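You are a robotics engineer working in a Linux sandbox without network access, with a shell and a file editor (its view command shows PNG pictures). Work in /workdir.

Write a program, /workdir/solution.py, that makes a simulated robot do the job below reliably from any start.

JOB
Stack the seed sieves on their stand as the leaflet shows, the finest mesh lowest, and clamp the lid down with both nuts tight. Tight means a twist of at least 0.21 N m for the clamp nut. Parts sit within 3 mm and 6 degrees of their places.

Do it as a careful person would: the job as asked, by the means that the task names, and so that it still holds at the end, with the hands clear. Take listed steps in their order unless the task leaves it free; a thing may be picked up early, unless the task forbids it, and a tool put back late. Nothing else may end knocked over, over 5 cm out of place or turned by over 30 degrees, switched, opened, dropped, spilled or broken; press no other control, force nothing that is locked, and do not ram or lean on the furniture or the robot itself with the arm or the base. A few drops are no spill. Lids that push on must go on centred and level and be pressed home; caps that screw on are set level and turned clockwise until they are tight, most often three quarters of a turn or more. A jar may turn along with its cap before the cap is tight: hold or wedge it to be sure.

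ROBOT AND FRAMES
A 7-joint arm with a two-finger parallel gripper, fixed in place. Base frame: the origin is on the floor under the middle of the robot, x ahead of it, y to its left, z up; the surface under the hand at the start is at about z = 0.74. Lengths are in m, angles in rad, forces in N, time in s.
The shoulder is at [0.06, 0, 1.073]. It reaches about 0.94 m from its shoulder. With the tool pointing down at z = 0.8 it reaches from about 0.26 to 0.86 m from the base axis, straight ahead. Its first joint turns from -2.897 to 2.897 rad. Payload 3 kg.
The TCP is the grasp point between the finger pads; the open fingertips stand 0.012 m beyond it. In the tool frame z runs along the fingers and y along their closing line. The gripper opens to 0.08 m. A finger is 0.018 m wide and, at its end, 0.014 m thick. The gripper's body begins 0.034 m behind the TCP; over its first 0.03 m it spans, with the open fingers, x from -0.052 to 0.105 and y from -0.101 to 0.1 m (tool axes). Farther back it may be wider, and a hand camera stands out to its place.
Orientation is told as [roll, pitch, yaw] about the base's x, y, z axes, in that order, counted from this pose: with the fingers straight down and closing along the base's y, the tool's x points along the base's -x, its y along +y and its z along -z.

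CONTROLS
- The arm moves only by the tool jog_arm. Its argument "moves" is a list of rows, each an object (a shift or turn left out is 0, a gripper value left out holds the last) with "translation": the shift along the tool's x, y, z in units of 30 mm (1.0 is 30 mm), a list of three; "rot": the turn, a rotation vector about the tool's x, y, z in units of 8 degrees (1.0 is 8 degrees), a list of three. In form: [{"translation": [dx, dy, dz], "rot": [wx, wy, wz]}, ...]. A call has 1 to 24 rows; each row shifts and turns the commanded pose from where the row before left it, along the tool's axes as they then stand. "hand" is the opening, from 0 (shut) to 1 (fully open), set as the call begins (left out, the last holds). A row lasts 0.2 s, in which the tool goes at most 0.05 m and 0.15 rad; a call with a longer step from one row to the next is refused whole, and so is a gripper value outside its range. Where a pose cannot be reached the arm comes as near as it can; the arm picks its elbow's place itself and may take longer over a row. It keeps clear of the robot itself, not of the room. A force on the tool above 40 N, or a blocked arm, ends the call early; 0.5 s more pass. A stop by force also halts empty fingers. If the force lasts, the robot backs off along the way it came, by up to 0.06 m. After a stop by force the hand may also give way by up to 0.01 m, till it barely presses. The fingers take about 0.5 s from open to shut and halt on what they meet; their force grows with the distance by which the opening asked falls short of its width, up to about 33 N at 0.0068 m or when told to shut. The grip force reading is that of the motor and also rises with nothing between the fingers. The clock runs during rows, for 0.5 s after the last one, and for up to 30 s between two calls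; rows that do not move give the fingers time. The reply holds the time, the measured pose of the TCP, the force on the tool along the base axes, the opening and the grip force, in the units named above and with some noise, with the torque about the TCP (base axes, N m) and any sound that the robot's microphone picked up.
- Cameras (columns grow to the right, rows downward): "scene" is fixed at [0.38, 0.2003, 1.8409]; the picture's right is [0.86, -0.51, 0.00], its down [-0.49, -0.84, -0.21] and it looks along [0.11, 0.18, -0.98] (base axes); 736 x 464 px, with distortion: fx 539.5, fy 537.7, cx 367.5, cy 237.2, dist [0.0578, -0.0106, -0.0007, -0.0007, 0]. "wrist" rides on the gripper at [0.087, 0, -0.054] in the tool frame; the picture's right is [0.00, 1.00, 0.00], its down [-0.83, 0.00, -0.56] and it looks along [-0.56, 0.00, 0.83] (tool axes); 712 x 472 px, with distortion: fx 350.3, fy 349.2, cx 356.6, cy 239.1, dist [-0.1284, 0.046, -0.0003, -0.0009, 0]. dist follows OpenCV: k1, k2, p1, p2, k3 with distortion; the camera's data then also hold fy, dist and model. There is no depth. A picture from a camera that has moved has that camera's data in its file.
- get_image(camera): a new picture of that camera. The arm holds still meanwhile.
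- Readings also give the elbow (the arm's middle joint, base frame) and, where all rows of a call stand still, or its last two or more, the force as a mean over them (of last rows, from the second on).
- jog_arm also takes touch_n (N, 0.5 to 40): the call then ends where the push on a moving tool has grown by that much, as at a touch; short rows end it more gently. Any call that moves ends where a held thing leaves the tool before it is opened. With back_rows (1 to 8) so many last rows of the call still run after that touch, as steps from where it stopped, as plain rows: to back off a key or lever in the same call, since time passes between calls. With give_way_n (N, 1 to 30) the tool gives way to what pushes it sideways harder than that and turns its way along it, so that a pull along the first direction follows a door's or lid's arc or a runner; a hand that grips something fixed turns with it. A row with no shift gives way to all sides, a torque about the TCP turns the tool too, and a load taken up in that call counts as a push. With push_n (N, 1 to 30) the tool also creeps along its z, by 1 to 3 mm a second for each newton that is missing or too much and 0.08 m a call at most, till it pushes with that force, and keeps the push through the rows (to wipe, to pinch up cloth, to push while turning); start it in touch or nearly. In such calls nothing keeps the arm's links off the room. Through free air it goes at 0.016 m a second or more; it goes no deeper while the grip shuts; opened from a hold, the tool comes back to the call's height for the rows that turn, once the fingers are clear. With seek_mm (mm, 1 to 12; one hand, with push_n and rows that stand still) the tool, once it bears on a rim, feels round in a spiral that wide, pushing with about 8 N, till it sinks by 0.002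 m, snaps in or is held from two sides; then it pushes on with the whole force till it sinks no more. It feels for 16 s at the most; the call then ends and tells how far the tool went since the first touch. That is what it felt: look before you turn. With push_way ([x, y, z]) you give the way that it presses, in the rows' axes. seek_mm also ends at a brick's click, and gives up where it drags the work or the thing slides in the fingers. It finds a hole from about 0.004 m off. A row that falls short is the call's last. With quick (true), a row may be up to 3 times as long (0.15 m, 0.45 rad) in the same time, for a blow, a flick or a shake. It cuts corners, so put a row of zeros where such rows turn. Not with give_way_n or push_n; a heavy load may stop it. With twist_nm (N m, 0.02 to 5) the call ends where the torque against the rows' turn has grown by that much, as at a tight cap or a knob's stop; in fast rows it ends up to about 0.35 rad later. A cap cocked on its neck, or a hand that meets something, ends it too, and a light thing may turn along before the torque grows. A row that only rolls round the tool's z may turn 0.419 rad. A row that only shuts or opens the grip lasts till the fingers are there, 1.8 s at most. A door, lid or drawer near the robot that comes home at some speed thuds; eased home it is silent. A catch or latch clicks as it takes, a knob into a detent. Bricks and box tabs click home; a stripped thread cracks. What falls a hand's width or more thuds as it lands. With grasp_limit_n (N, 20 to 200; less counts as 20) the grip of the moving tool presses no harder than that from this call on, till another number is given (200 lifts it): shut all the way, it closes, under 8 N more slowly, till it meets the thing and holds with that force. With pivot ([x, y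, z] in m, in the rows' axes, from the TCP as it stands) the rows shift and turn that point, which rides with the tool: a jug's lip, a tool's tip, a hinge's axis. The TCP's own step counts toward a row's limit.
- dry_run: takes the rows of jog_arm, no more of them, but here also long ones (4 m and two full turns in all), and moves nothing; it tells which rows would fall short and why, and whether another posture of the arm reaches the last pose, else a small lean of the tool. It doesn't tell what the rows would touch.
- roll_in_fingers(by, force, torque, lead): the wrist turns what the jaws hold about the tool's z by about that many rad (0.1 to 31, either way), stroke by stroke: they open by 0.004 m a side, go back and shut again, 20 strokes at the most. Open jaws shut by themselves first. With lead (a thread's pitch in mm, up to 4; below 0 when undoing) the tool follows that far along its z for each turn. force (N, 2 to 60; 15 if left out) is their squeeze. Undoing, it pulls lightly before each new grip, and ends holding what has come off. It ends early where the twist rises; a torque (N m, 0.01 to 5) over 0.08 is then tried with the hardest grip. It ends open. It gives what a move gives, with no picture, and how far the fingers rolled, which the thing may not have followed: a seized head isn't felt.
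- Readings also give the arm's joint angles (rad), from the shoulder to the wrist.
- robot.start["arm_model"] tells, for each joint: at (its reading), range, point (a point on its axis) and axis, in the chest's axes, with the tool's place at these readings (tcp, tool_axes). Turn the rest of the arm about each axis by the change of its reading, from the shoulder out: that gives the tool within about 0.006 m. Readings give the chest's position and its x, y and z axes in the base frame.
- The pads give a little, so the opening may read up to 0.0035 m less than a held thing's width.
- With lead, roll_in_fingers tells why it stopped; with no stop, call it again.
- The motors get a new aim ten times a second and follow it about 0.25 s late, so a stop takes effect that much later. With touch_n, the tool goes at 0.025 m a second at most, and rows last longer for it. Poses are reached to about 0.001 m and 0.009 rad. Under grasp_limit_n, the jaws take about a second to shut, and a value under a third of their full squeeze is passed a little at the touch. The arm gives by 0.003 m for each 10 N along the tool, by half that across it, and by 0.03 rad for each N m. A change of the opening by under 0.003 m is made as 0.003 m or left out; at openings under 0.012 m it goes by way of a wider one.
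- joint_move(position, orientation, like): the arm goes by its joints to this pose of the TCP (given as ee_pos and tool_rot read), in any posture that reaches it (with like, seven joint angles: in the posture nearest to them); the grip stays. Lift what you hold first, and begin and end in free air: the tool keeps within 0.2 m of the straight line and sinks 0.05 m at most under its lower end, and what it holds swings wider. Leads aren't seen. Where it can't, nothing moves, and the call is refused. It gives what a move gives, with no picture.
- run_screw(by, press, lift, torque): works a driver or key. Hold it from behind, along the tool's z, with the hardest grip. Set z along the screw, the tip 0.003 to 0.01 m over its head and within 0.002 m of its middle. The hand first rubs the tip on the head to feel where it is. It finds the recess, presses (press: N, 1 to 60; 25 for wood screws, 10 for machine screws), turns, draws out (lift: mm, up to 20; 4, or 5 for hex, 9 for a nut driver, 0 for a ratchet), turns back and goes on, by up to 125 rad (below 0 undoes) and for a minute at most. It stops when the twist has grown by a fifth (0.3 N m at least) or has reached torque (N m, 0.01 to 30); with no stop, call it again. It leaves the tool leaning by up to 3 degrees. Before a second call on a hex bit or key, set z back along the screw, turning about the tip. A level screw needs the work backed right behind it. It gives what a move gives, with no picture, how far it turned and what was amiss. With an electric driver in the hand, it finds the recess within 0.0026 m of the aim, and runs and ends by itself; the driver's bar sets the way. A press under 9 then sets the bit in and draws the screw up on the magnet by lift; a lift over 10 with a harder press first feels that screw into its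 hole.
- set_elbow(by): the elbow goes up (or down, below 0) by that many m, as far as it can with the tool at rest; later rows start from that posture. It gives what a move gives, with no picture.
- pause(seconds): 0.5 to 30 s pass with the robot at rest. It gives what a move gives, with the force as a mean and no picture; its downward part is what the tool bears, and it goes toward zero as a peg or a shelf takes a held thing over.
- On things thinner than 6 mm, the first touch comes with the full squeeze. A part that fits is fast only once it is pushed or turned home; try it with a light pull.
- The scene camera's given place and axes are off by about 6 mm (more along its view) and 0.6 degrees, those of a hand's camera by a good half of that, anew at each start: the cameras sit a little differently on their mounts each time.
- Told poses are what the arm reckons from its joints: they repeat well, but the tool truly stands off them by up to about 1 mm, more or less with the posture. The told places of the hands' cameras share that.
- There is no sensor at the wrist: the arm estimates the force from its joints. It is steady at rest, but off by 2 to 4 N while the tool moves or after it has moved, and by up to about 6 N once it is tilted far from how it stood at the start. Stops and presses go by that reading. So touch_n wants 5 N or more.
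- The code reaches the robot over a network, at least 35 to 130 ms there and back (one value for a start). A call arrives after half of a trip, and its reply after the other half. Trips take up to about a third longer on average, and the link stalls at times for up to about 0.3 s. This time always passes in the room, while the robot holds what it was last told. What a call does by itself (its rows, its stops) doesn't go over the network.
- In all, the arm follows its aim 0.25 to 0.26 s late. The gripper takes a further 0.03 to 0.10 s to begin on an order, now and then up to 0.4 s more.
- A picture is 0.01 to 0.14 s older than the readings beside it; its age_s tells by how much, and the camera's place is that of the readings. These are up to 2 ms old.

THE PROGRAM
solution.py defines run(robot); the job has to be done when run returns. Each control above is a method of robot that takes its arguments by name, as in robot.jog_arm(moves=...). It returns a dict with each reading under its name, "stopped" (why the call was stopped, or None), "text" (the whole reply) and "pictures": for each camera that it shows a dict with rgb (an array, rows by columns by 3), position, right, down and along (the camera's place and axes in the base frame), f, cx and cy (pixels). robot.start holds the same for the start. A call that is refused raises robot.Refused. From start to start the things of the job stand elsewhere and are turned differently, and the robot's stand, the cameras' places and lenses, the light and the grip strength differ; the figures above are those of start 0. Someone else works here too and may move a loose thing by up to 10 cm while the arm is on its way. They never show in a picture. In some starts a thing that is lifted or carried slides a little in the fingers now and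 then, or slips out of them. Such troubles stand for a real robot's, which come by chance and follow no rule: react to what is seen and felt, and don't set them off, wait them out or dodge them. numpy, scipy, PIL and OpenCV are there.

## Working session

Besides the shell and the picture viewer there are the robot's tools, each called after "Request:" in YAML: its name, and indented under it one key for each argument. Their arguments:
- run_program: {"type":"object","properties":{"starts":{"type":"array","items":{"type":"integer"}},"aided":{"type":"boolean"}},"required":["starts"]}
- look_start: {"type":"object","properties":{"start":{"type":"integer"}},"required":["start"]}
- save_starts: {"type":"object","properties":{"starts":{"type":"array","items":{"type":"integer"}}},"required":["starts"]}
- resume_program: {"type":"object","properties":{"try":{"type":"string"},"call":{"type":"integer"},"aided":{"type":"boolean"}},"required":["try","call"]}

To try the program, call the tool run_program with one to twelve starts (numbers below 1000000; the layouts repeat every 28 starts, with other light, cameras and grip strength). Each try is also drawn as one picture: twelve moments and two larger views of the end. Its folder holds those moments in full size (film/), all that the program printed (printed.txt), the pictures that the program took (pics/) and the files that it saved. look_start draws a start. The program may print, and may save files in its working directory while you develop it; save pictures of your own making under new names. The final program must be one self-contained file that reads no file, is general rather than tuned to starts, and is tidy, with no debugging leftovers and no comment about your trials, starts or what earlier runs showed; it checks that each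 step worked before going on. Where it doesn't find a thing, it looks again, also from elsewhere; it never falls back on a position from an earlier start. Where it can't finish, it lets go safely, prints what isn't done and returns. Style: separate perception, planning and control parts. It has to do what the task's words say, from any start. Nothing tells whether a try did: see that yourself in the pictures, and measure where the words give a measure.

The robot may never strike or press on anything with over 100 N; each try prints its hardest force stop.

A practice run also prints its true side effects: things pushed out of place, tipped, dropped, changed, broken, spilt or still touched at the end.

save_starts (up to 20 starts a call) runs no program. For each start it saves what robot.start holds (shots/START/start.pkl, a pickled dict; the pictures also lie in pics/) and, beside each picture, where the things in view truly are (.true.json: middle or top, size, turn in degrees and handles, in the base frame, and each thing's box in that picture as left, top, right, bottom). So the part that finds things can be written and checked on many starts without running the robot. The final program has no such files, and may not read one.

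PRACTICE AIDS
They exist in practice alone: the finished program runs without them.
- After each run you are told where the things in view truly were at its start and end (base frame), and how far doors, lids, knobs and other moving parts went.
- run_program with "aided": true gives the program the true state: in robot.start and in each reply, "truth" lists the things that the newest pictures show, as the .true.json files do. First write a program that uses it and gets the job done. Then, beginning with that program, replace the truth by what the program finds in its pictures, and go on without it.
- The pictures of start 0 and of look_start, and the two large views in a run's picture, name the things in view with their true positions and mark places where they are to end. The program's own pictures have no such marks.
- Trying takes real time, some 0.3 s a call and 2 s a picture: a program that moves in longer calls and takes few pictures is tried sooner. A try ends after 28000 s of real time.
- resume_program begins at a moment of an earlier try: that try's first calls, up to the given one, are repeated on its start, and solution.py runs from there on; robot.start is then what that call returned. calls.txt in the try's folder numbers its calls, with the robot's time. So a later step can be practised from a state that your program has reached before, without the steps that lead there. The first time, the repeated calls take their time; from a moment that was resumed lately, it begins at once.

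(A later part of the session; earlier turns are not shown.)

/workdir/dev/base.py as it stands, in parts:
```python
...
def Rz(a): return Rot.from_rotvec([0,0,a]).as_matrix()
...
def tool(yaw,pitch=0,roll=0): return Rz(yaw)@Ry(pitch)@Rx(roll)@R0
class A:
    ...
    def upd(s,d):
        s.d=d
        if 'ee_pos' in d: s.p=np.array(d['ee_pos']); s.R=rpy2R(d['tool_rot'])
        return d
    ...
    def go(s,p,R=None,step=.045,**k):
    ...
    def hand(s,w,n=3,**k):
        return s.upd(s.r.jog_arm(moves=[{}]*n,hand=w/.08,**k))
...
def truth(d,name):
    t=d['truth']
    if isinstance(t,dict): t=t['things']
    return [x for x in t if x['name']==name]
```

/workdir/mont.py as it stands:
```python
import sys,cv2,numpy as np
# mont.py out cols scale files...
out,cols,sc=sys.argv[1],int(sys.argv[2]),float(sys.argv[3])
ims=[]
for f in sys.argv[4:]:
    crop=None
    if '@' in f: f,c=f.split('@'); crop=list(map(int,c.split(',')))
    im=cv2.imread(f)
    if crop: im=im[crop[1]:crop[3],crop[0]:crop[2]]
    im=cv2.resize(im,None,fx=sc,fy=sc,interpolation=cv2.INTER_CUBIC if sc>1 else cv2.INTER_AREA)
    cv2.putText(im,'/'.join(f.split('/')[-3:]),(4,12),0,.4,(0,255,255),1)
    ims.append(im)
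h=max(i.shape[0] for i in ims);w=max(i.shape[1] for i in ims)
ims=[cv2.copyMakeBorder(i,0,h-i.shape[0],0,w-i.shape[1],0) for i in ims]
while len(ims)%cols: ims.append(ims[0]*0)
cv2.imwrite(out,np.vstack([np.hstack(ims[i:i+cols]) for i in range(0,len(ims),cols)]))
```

View /workdir/v/a.png

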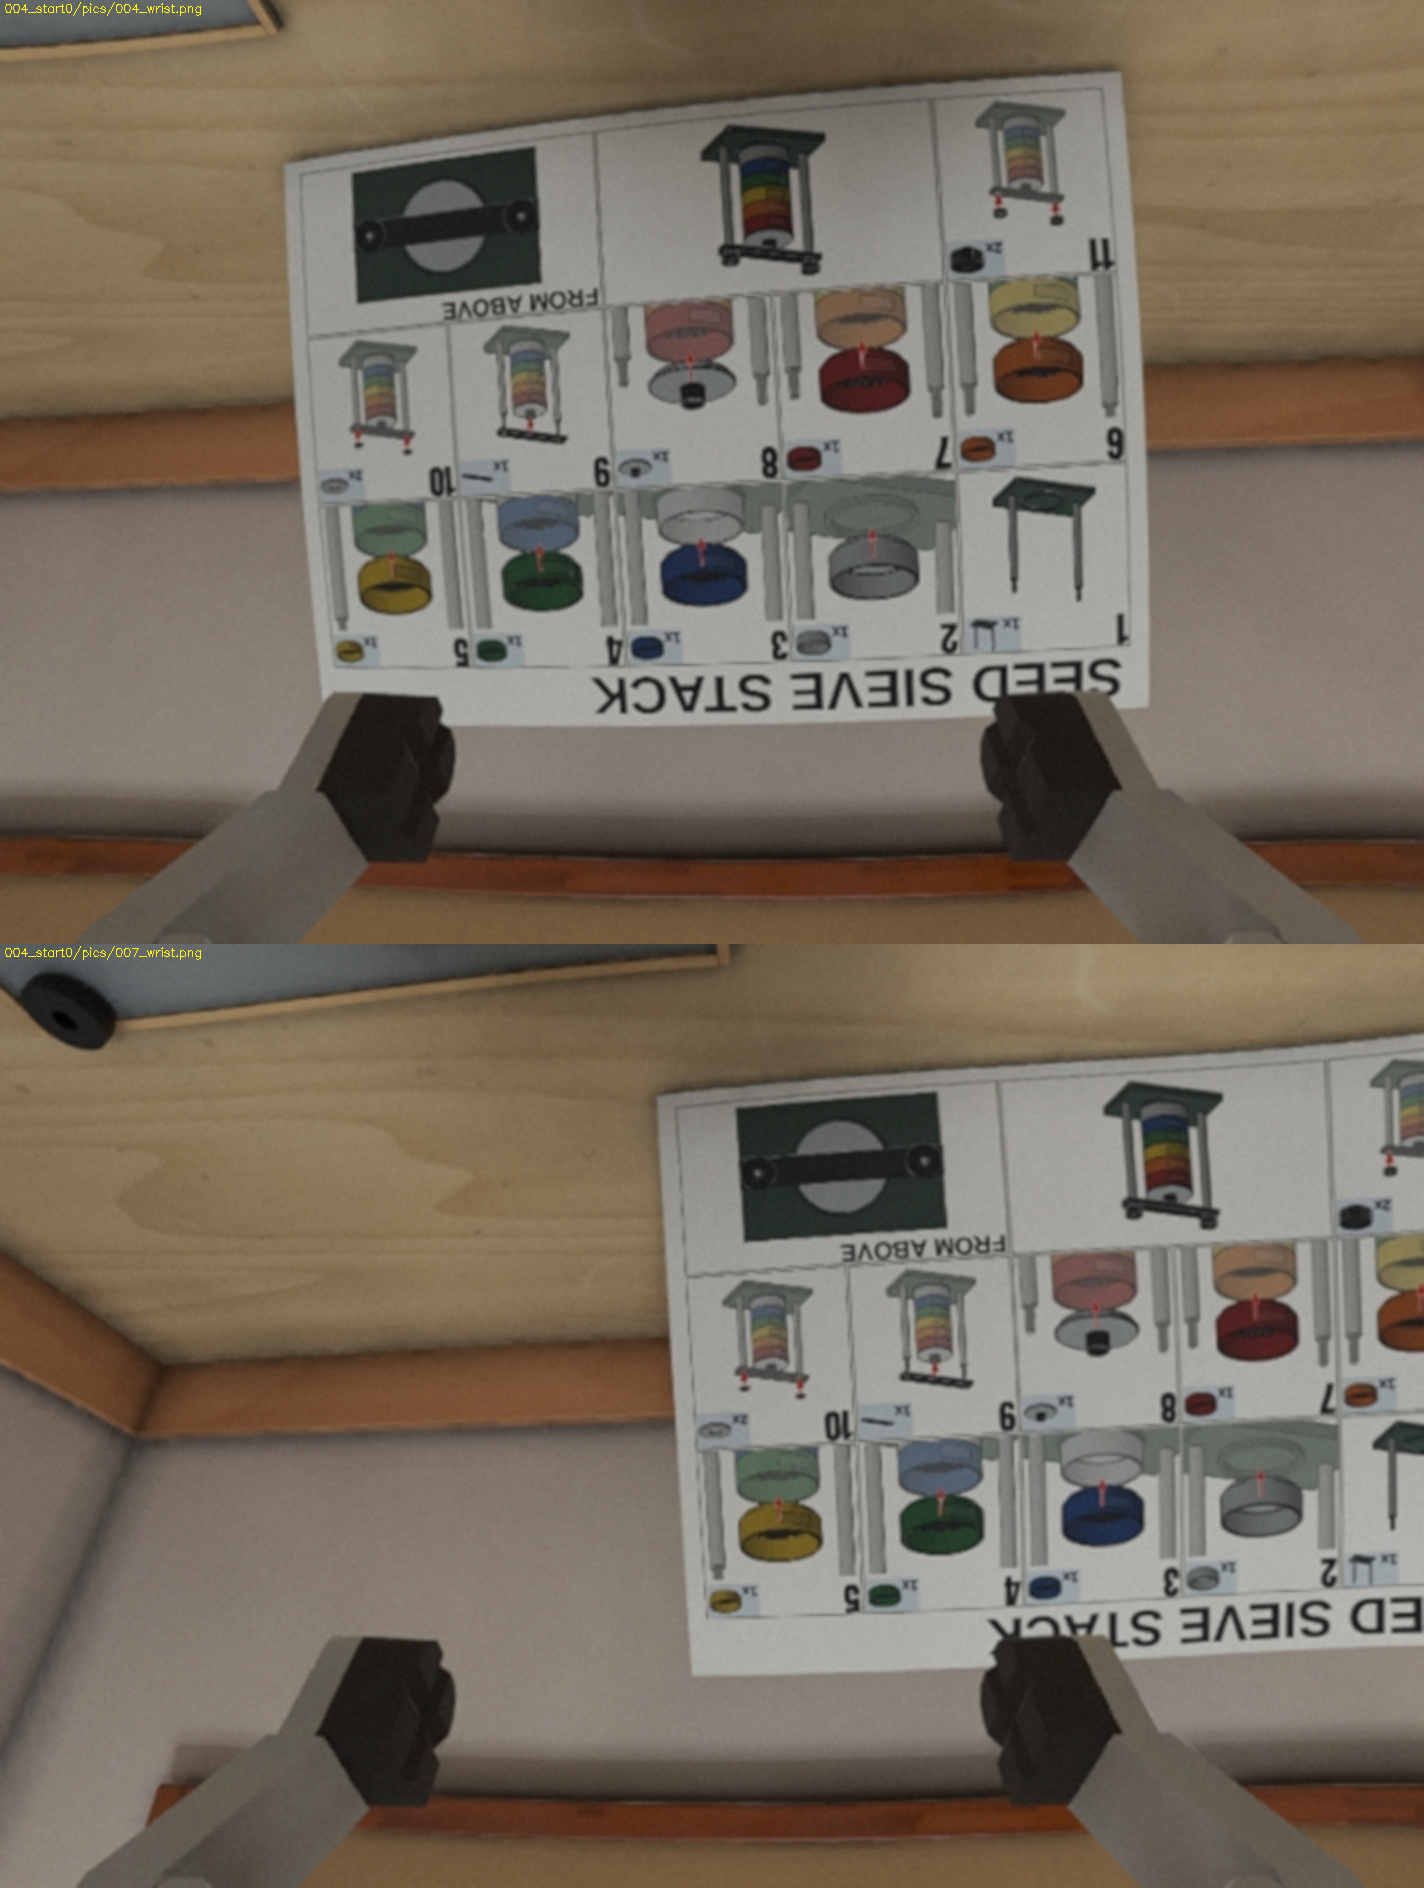

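View /workdir/v/b.png

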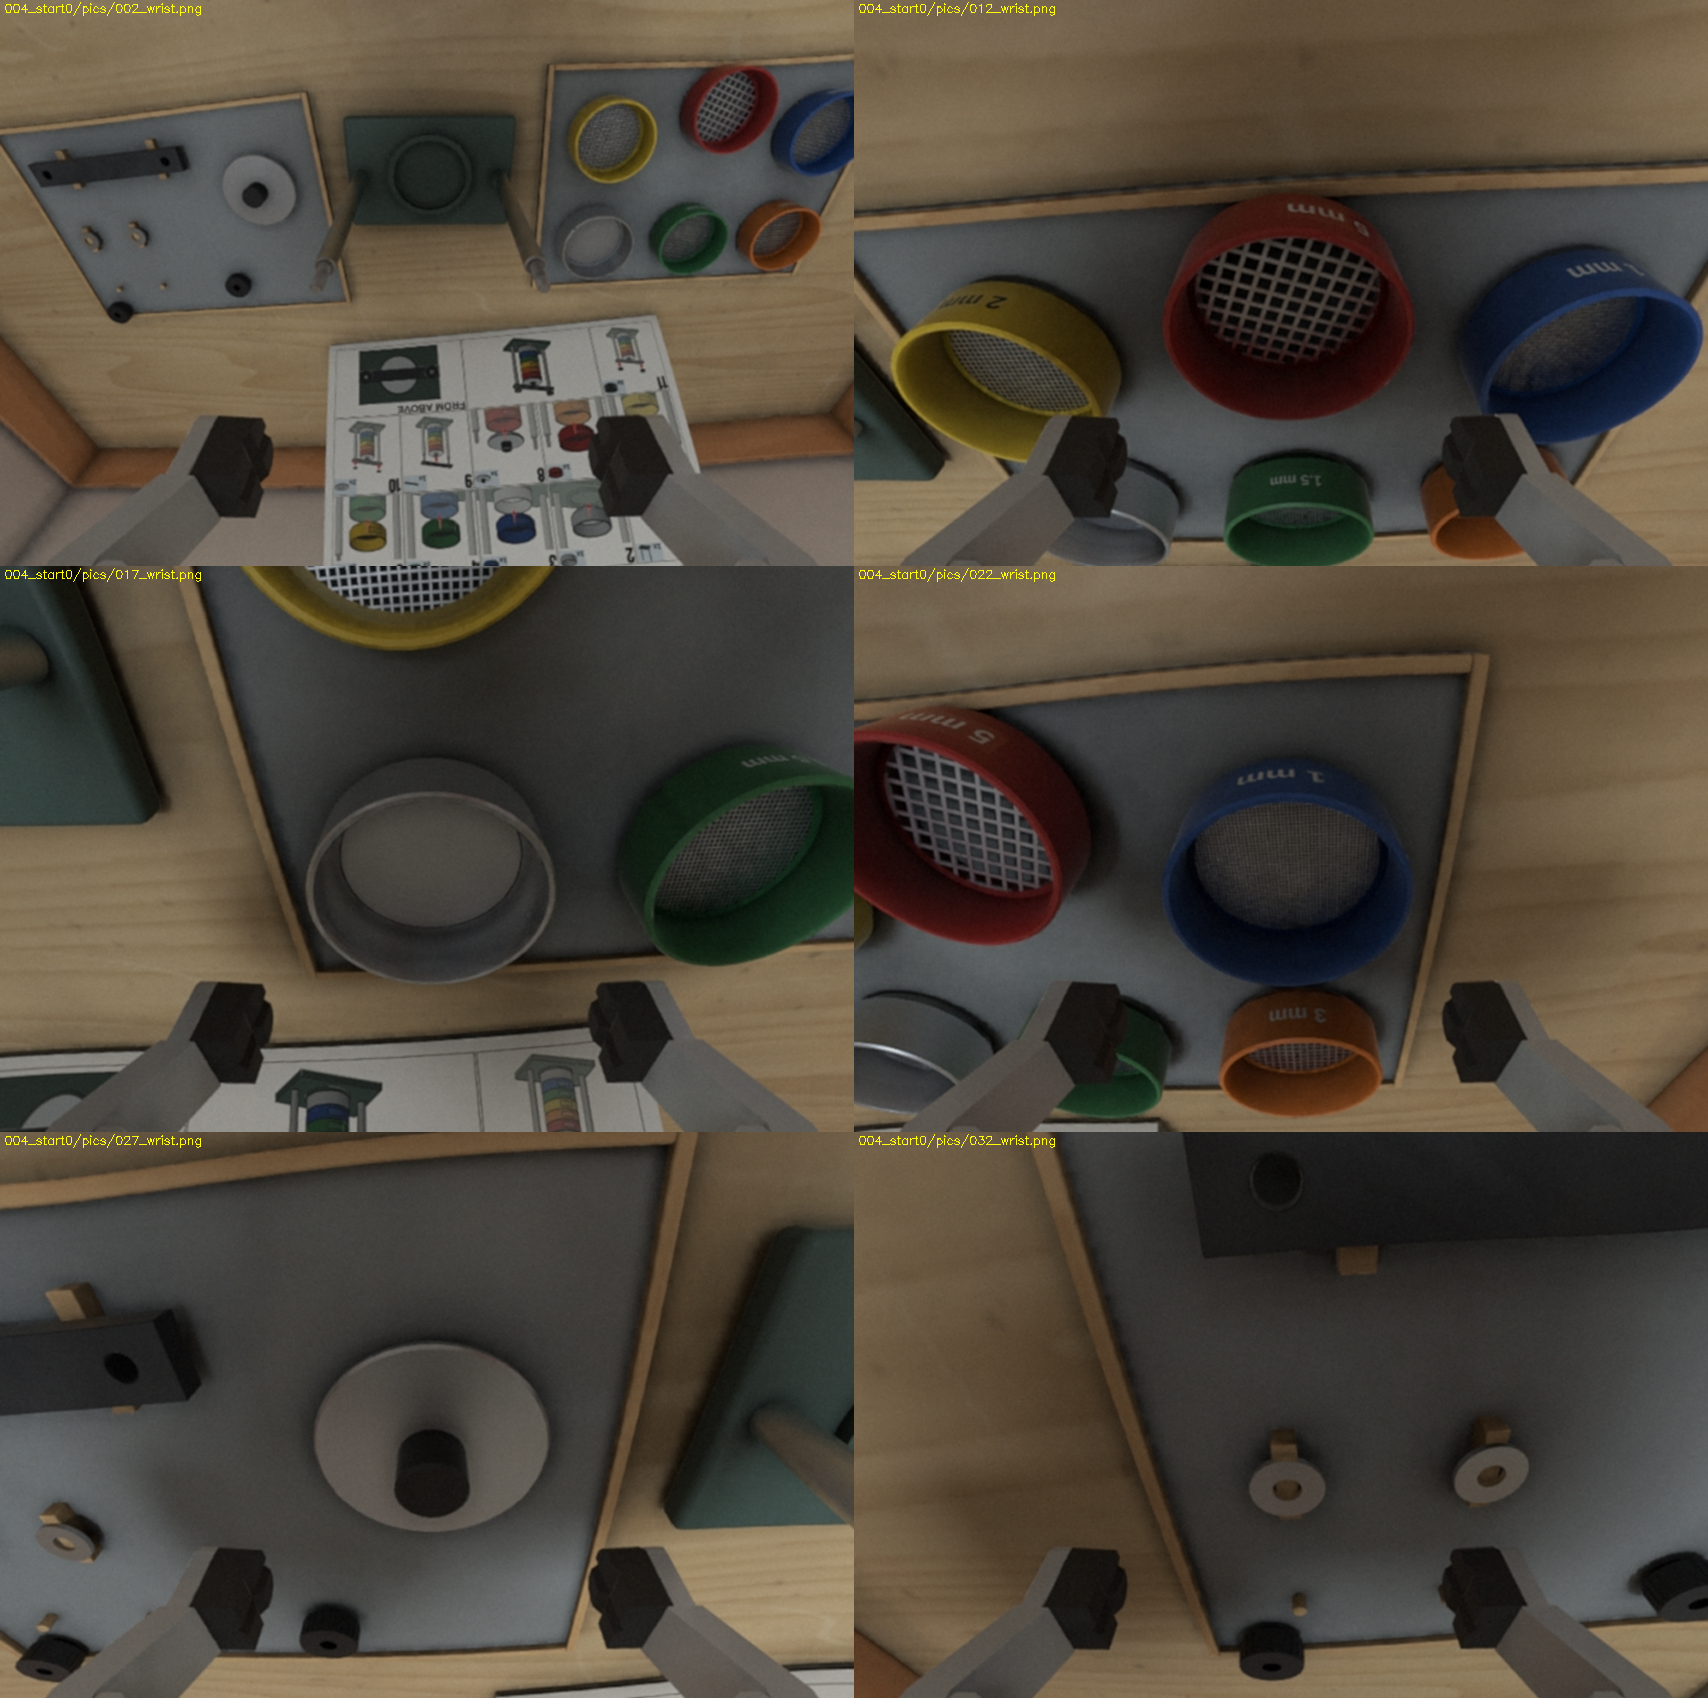

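View /workdir/v/c.png

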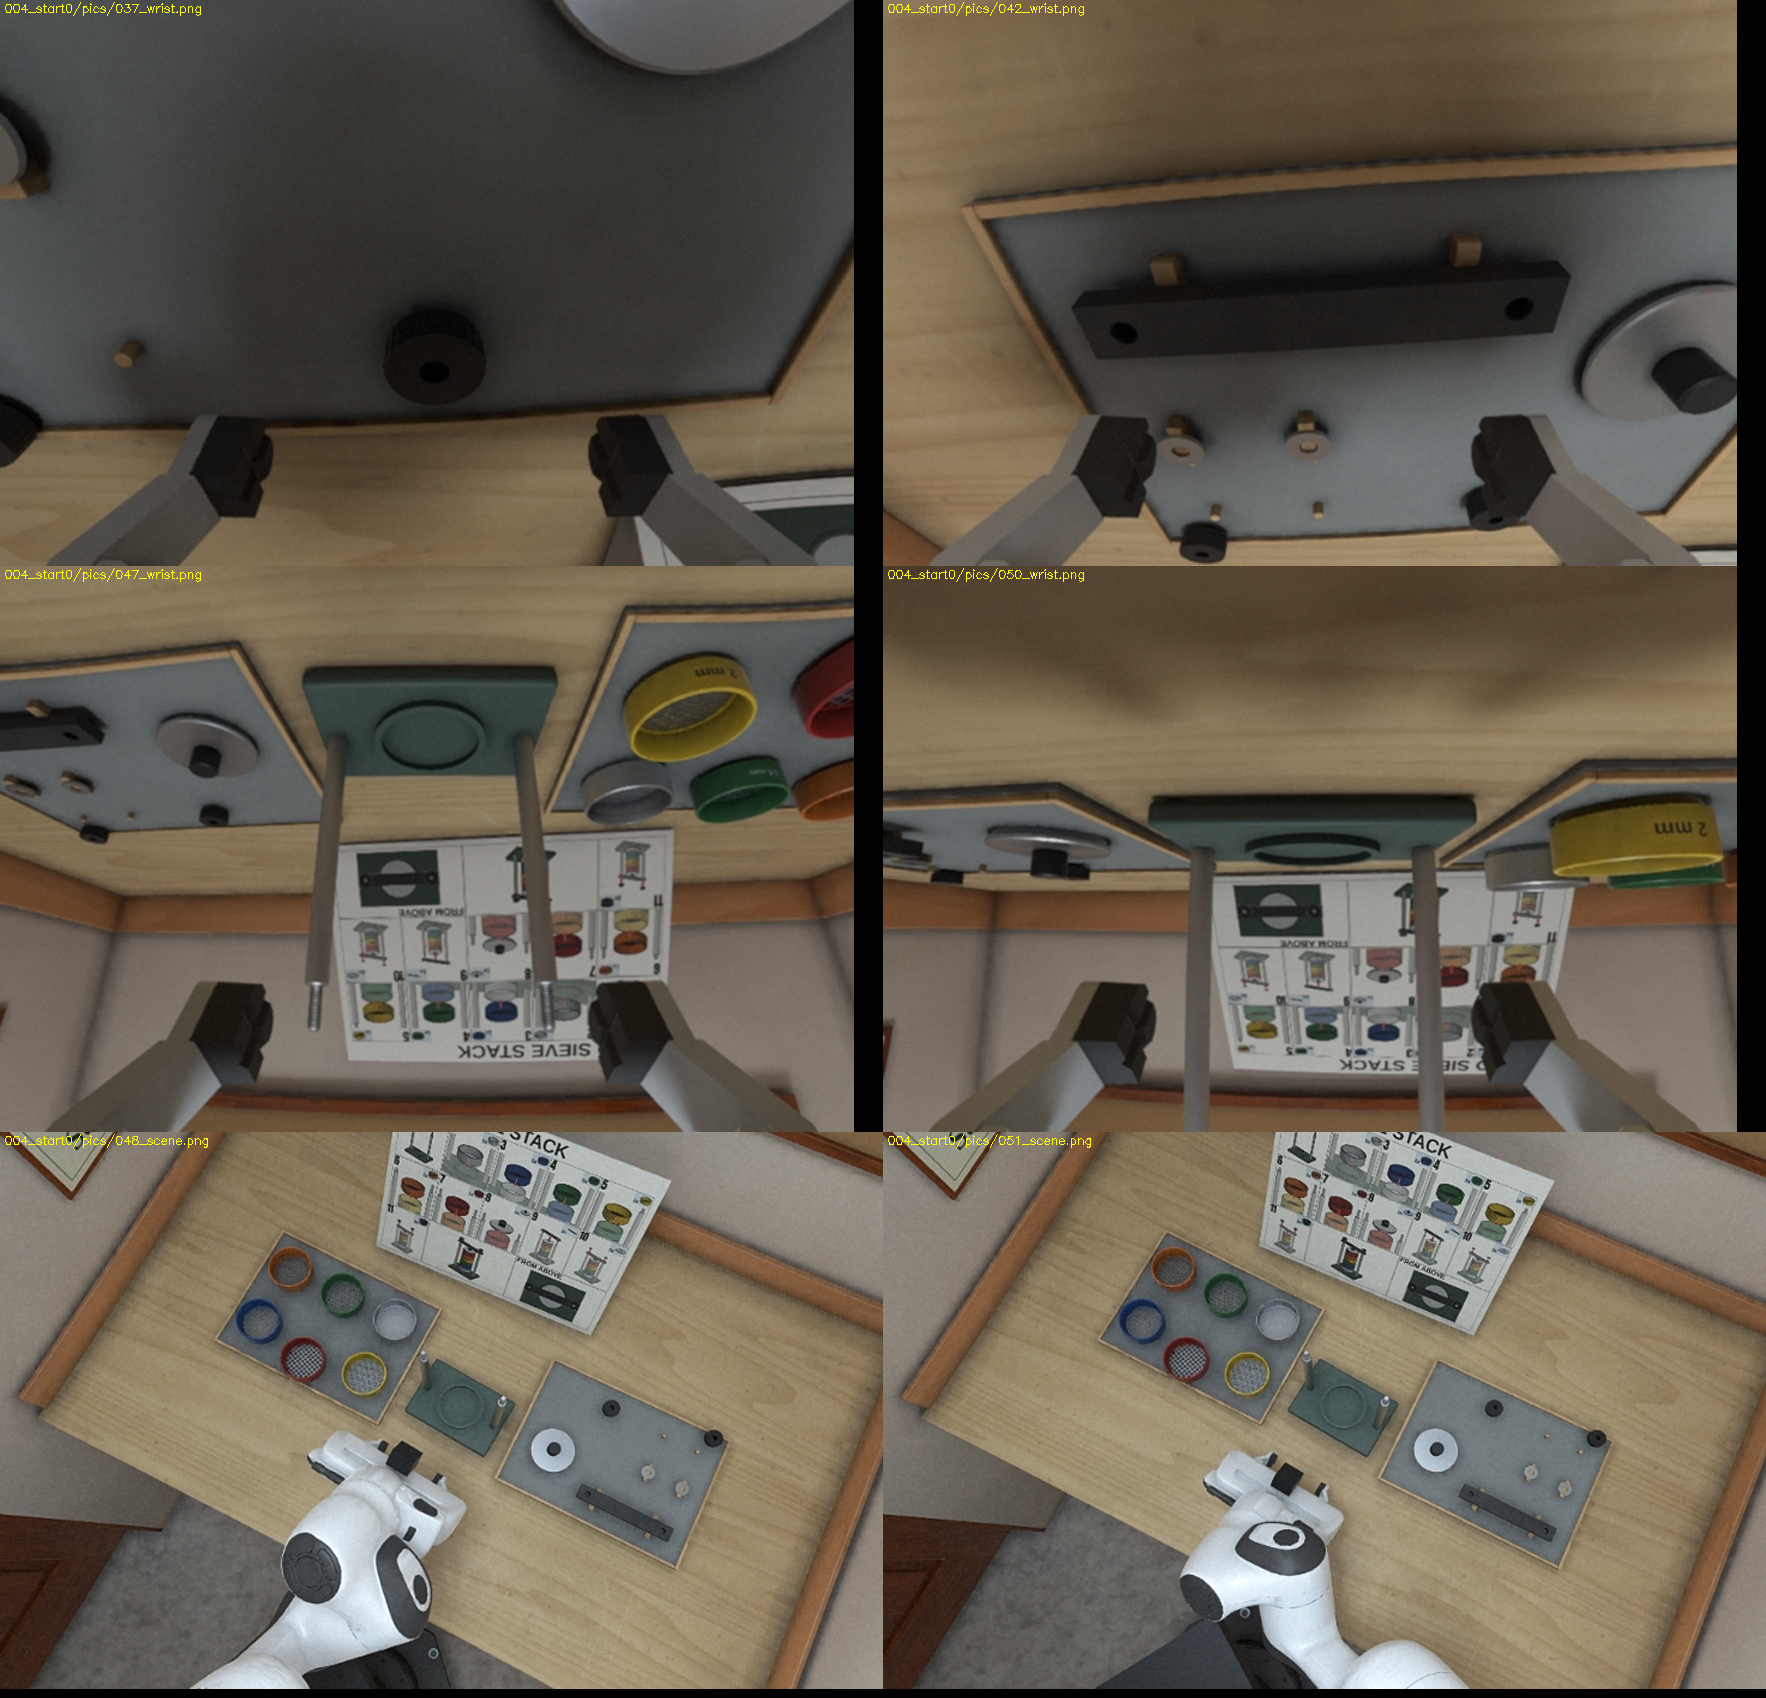

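View /workdir/runs/004_start0/film.png

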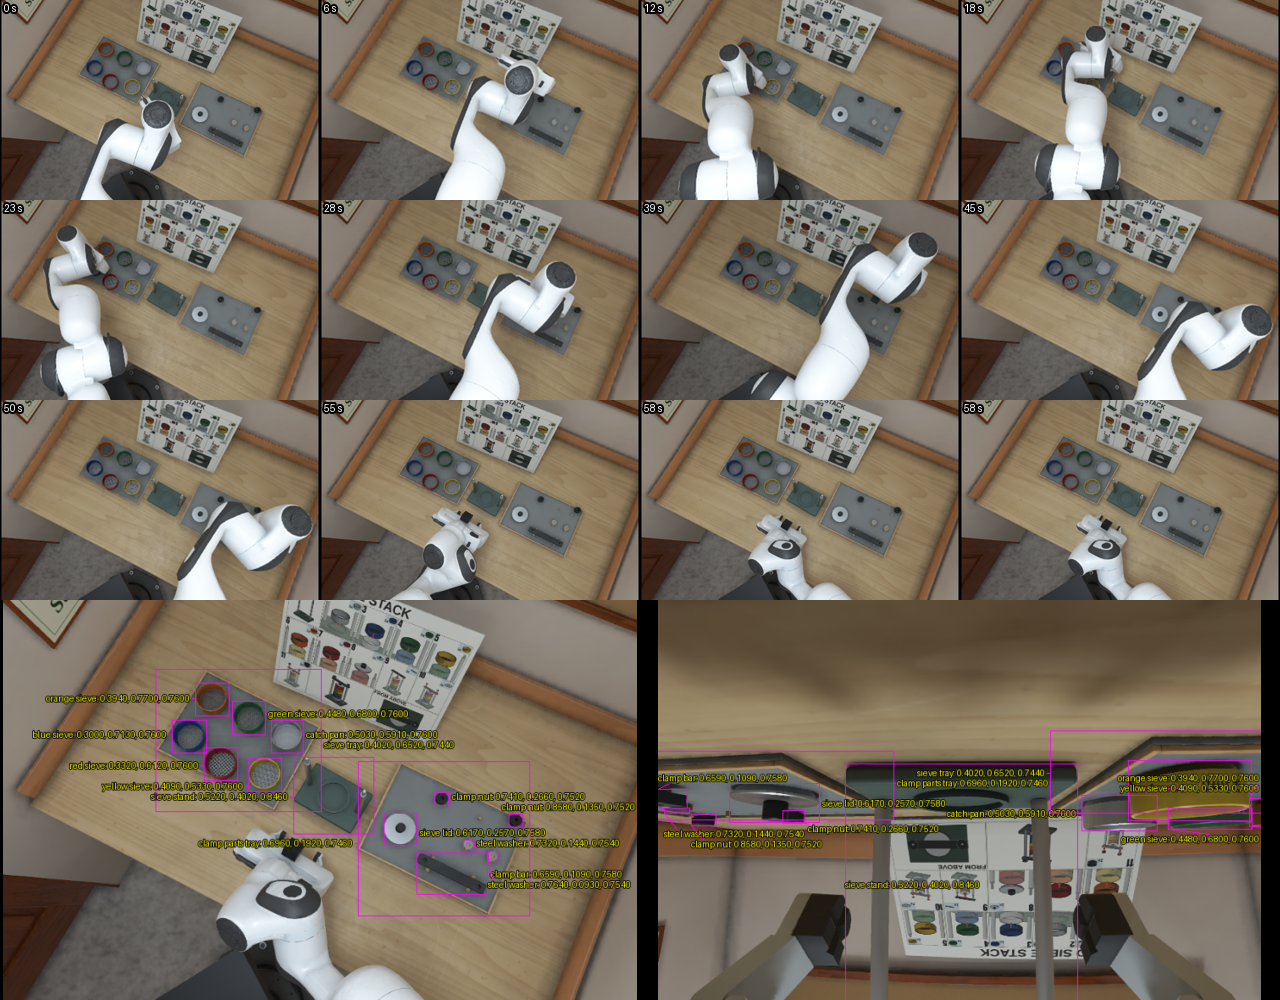

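```bash
cd /workdir; cat > dev/e2.py <<'E'
import pickle
def run(robot):
    a=A(robot); log=[]
    def pic(tag,c='wrist'):
        a.upd(robot.pause(seconds=.5))
        d=a.pic(c); log.append(dict(tag=tag,pic=d['pictures'][c],st={k:v for k,v in a.d.items() if k not in('pictures','truth')},truth=d['truth']))
    st=truth(robot.start,'sieve stand')[0]
    c=np.array(st['centre']); yaw=np.radians(st['yaw']+90)
    f=Rz(yaw)[:,0]; l=Rz(yaw)[:,1]
    def at(u,v,z): return np.array([c[0],c[1],0])+u*f+v*l+[0,0,z]
    a.go([.42,.2,1.15],tool(yaw))
    for y in (-90,-45,0,45,90,135,180):
        a.go([.42,.2,1.15],tool(yaw+np.radians(y))); pic('hand','scene')
    a.go(at(0,0,1.05),tool(yaw+np.radians(170)))
    for y in (170,135,90,45,0,-45,-90):
        a.go(at(0,0,.98),tool(yaw+np.radians(y))); pic('stand')
    a.go(at(0,0,1.12),tool(yaw)); pic('high')
    for w in (.06,.04,.02,0,.08):
        a.hand(w); pic('finger')
    for v,r in((.1,.4),(-.1,-.4)):
        a.go(at(0,v,1.05),tool(yaw,0,-r)); pic('roll')
    a.go(at(.05,0,1.05),tool(yaw,.5)); pic('pitch')
    a.go(at(-.12,0,1.0),tool(yaw,-.4)); pic('pitch')
    a.go(at(-.08,0,.95),tool(yaw,-.9)); pic('side')
    a.go(at(-.12,0,1.0),tool(yaw))
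    a.go(at(.05,.3,1.0),tool(yaw)); pic('tray')
    for y in (-60,0,60,120,180):
        a.go(at(.05,.3,.86),tool(yaw+np.radians(y))); pic('tray')
    a.go(at(.05,.3,1.0),tool(yaw+1.5)); pic('tray')
    a.go(at(.05,-.3,1.0),tool(yaw+1.5)); pic('tray2')
    for y in (150,90,30,-30,-90):
        a.go(at(.05,-.3,.84),tool(yaw+np.radians(y))); pic('tray2')
    pickle.dump(dict(log=log,start=robot.start),open('log.pkl','wb'))
E
cat dev/base.py dev/e2.py > solution.py
```

```text
(no output)
```

Request:
run_program:
  starts: [8]
  aided: true

```text
start 8: the program ran to its end; ended at 124 s after 117 calls; force stops 0; side effects: none; picture: runs/005_start8/film.png
truly, at the start (base frame, m): sieve stand middle [0.598, 0.207, 0.846], turned -70.0 degrees; catch pan middle [0.694, 0.409, 0.76], turned -78.0 degrees; blue sieve middle [0.543, 0.592, 0.76], turned -78.0 degrees; green sieve middle [0.672, 0.512, 0.76], turned -78.0 degrees; yellow sieve middle [0.565, 0.375, 0.76], turned 41.0 degrees; orange sieve middle [0.65, 0.614, 0.76], turned -78.0 degrees; red sieve middle [0.564, 0.489, 0.76], turned -78.0 degrees; sieve lid middle [0.722, -0.035, 0.758], turned -7.0 degrees; clamp bar middle [0.654, -0.116, 0.758], turned -80.0 degrees; steel washer middle [0.734, -0.112, 0.754], turned -80.0 degrees; steel washer middle [0.745, -0.171, 0.754], turned -80.0 degrees; clamp nut middle [0.859, -0.076, 0.747], turned -71.0 degrees; clamp nut middle [0.763, 0.095, 0.752], turned -157.0 degrees
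truly, at the end (base frame, m): sieve stand middle [0.598, 0.207, 0.846], turned -70.0 degrees; catch pan middle [0.694, 0.409, 0.76], turned -78.0 degrees; blue sieve middle [0.543, 0.592, 0.76], turned -78.0 degrees; green sieve middle [0.672, 0.512, 0.76], turned -78.0 degrees; yellow sieve middle [0.565, 0.375, 0.76], turned 41.0 degrees; orange sieve middle [0.65, 0.614, 0.76], turned -78.0 degrees; red sieve middle [0.564, 0.489, 0.76], turned -78.0 degrees; sieve lid middle [0.722, -0.035, 0.758], turned -7.0 degrees; clamp bar middle [0.654, -0.116, 0.758], turned -80.0 degrees; steel washer middle [0.734, -0.112, 0.754], turned -80.0 degrees; steel washer middle [0.745, -0.171, 0.754], turned -80.0 degrees; clamp nut middle [0.859, -0.076, 0.747], turned -71.0 degrees; clamp nut middle [0.763, 0.095, 0.752], turned -157.0 degrees; clamp parts tray middle [0.718, -0.054, 0.746], turned -80.0 degrees; sieve leaflet middle [0.925, 0.336, 0.873], turned -70.0 degrees
```

```bash
cd /workdir; R=$(ls -d runs/* | tail -1); ls -la $R; python3 mont.py v/a.png 2 1.2 $(ls $R/pics/*scene.png | tail -7)
```

```text
total 41280
drwxr-xr-x 4 agent agent     4096 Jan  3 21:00 .
drwxr-xr-x 5 agent agent     4096 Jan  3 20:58 ..
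-rw-r--r-- 1 agent agent     2129 Jan  1  1970 calls.txt
drwxr-xr-x 2 agent agent     4096 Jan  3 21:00 film
-rw-r--r-- 1 agent agent  1644990 Jan  1  1970 film.png
-rw-r--r-- 1 agent agent 40597296 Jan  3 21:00 log.pkl
drwxr-xr-x 2 agent agent     4096 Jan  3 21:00 pics
-rw-r--r-- 1 agent agent        0 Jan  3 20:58 printed.txt
-rw-r--r-- 1 agent agent     3361 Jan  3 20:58 solution.py
```

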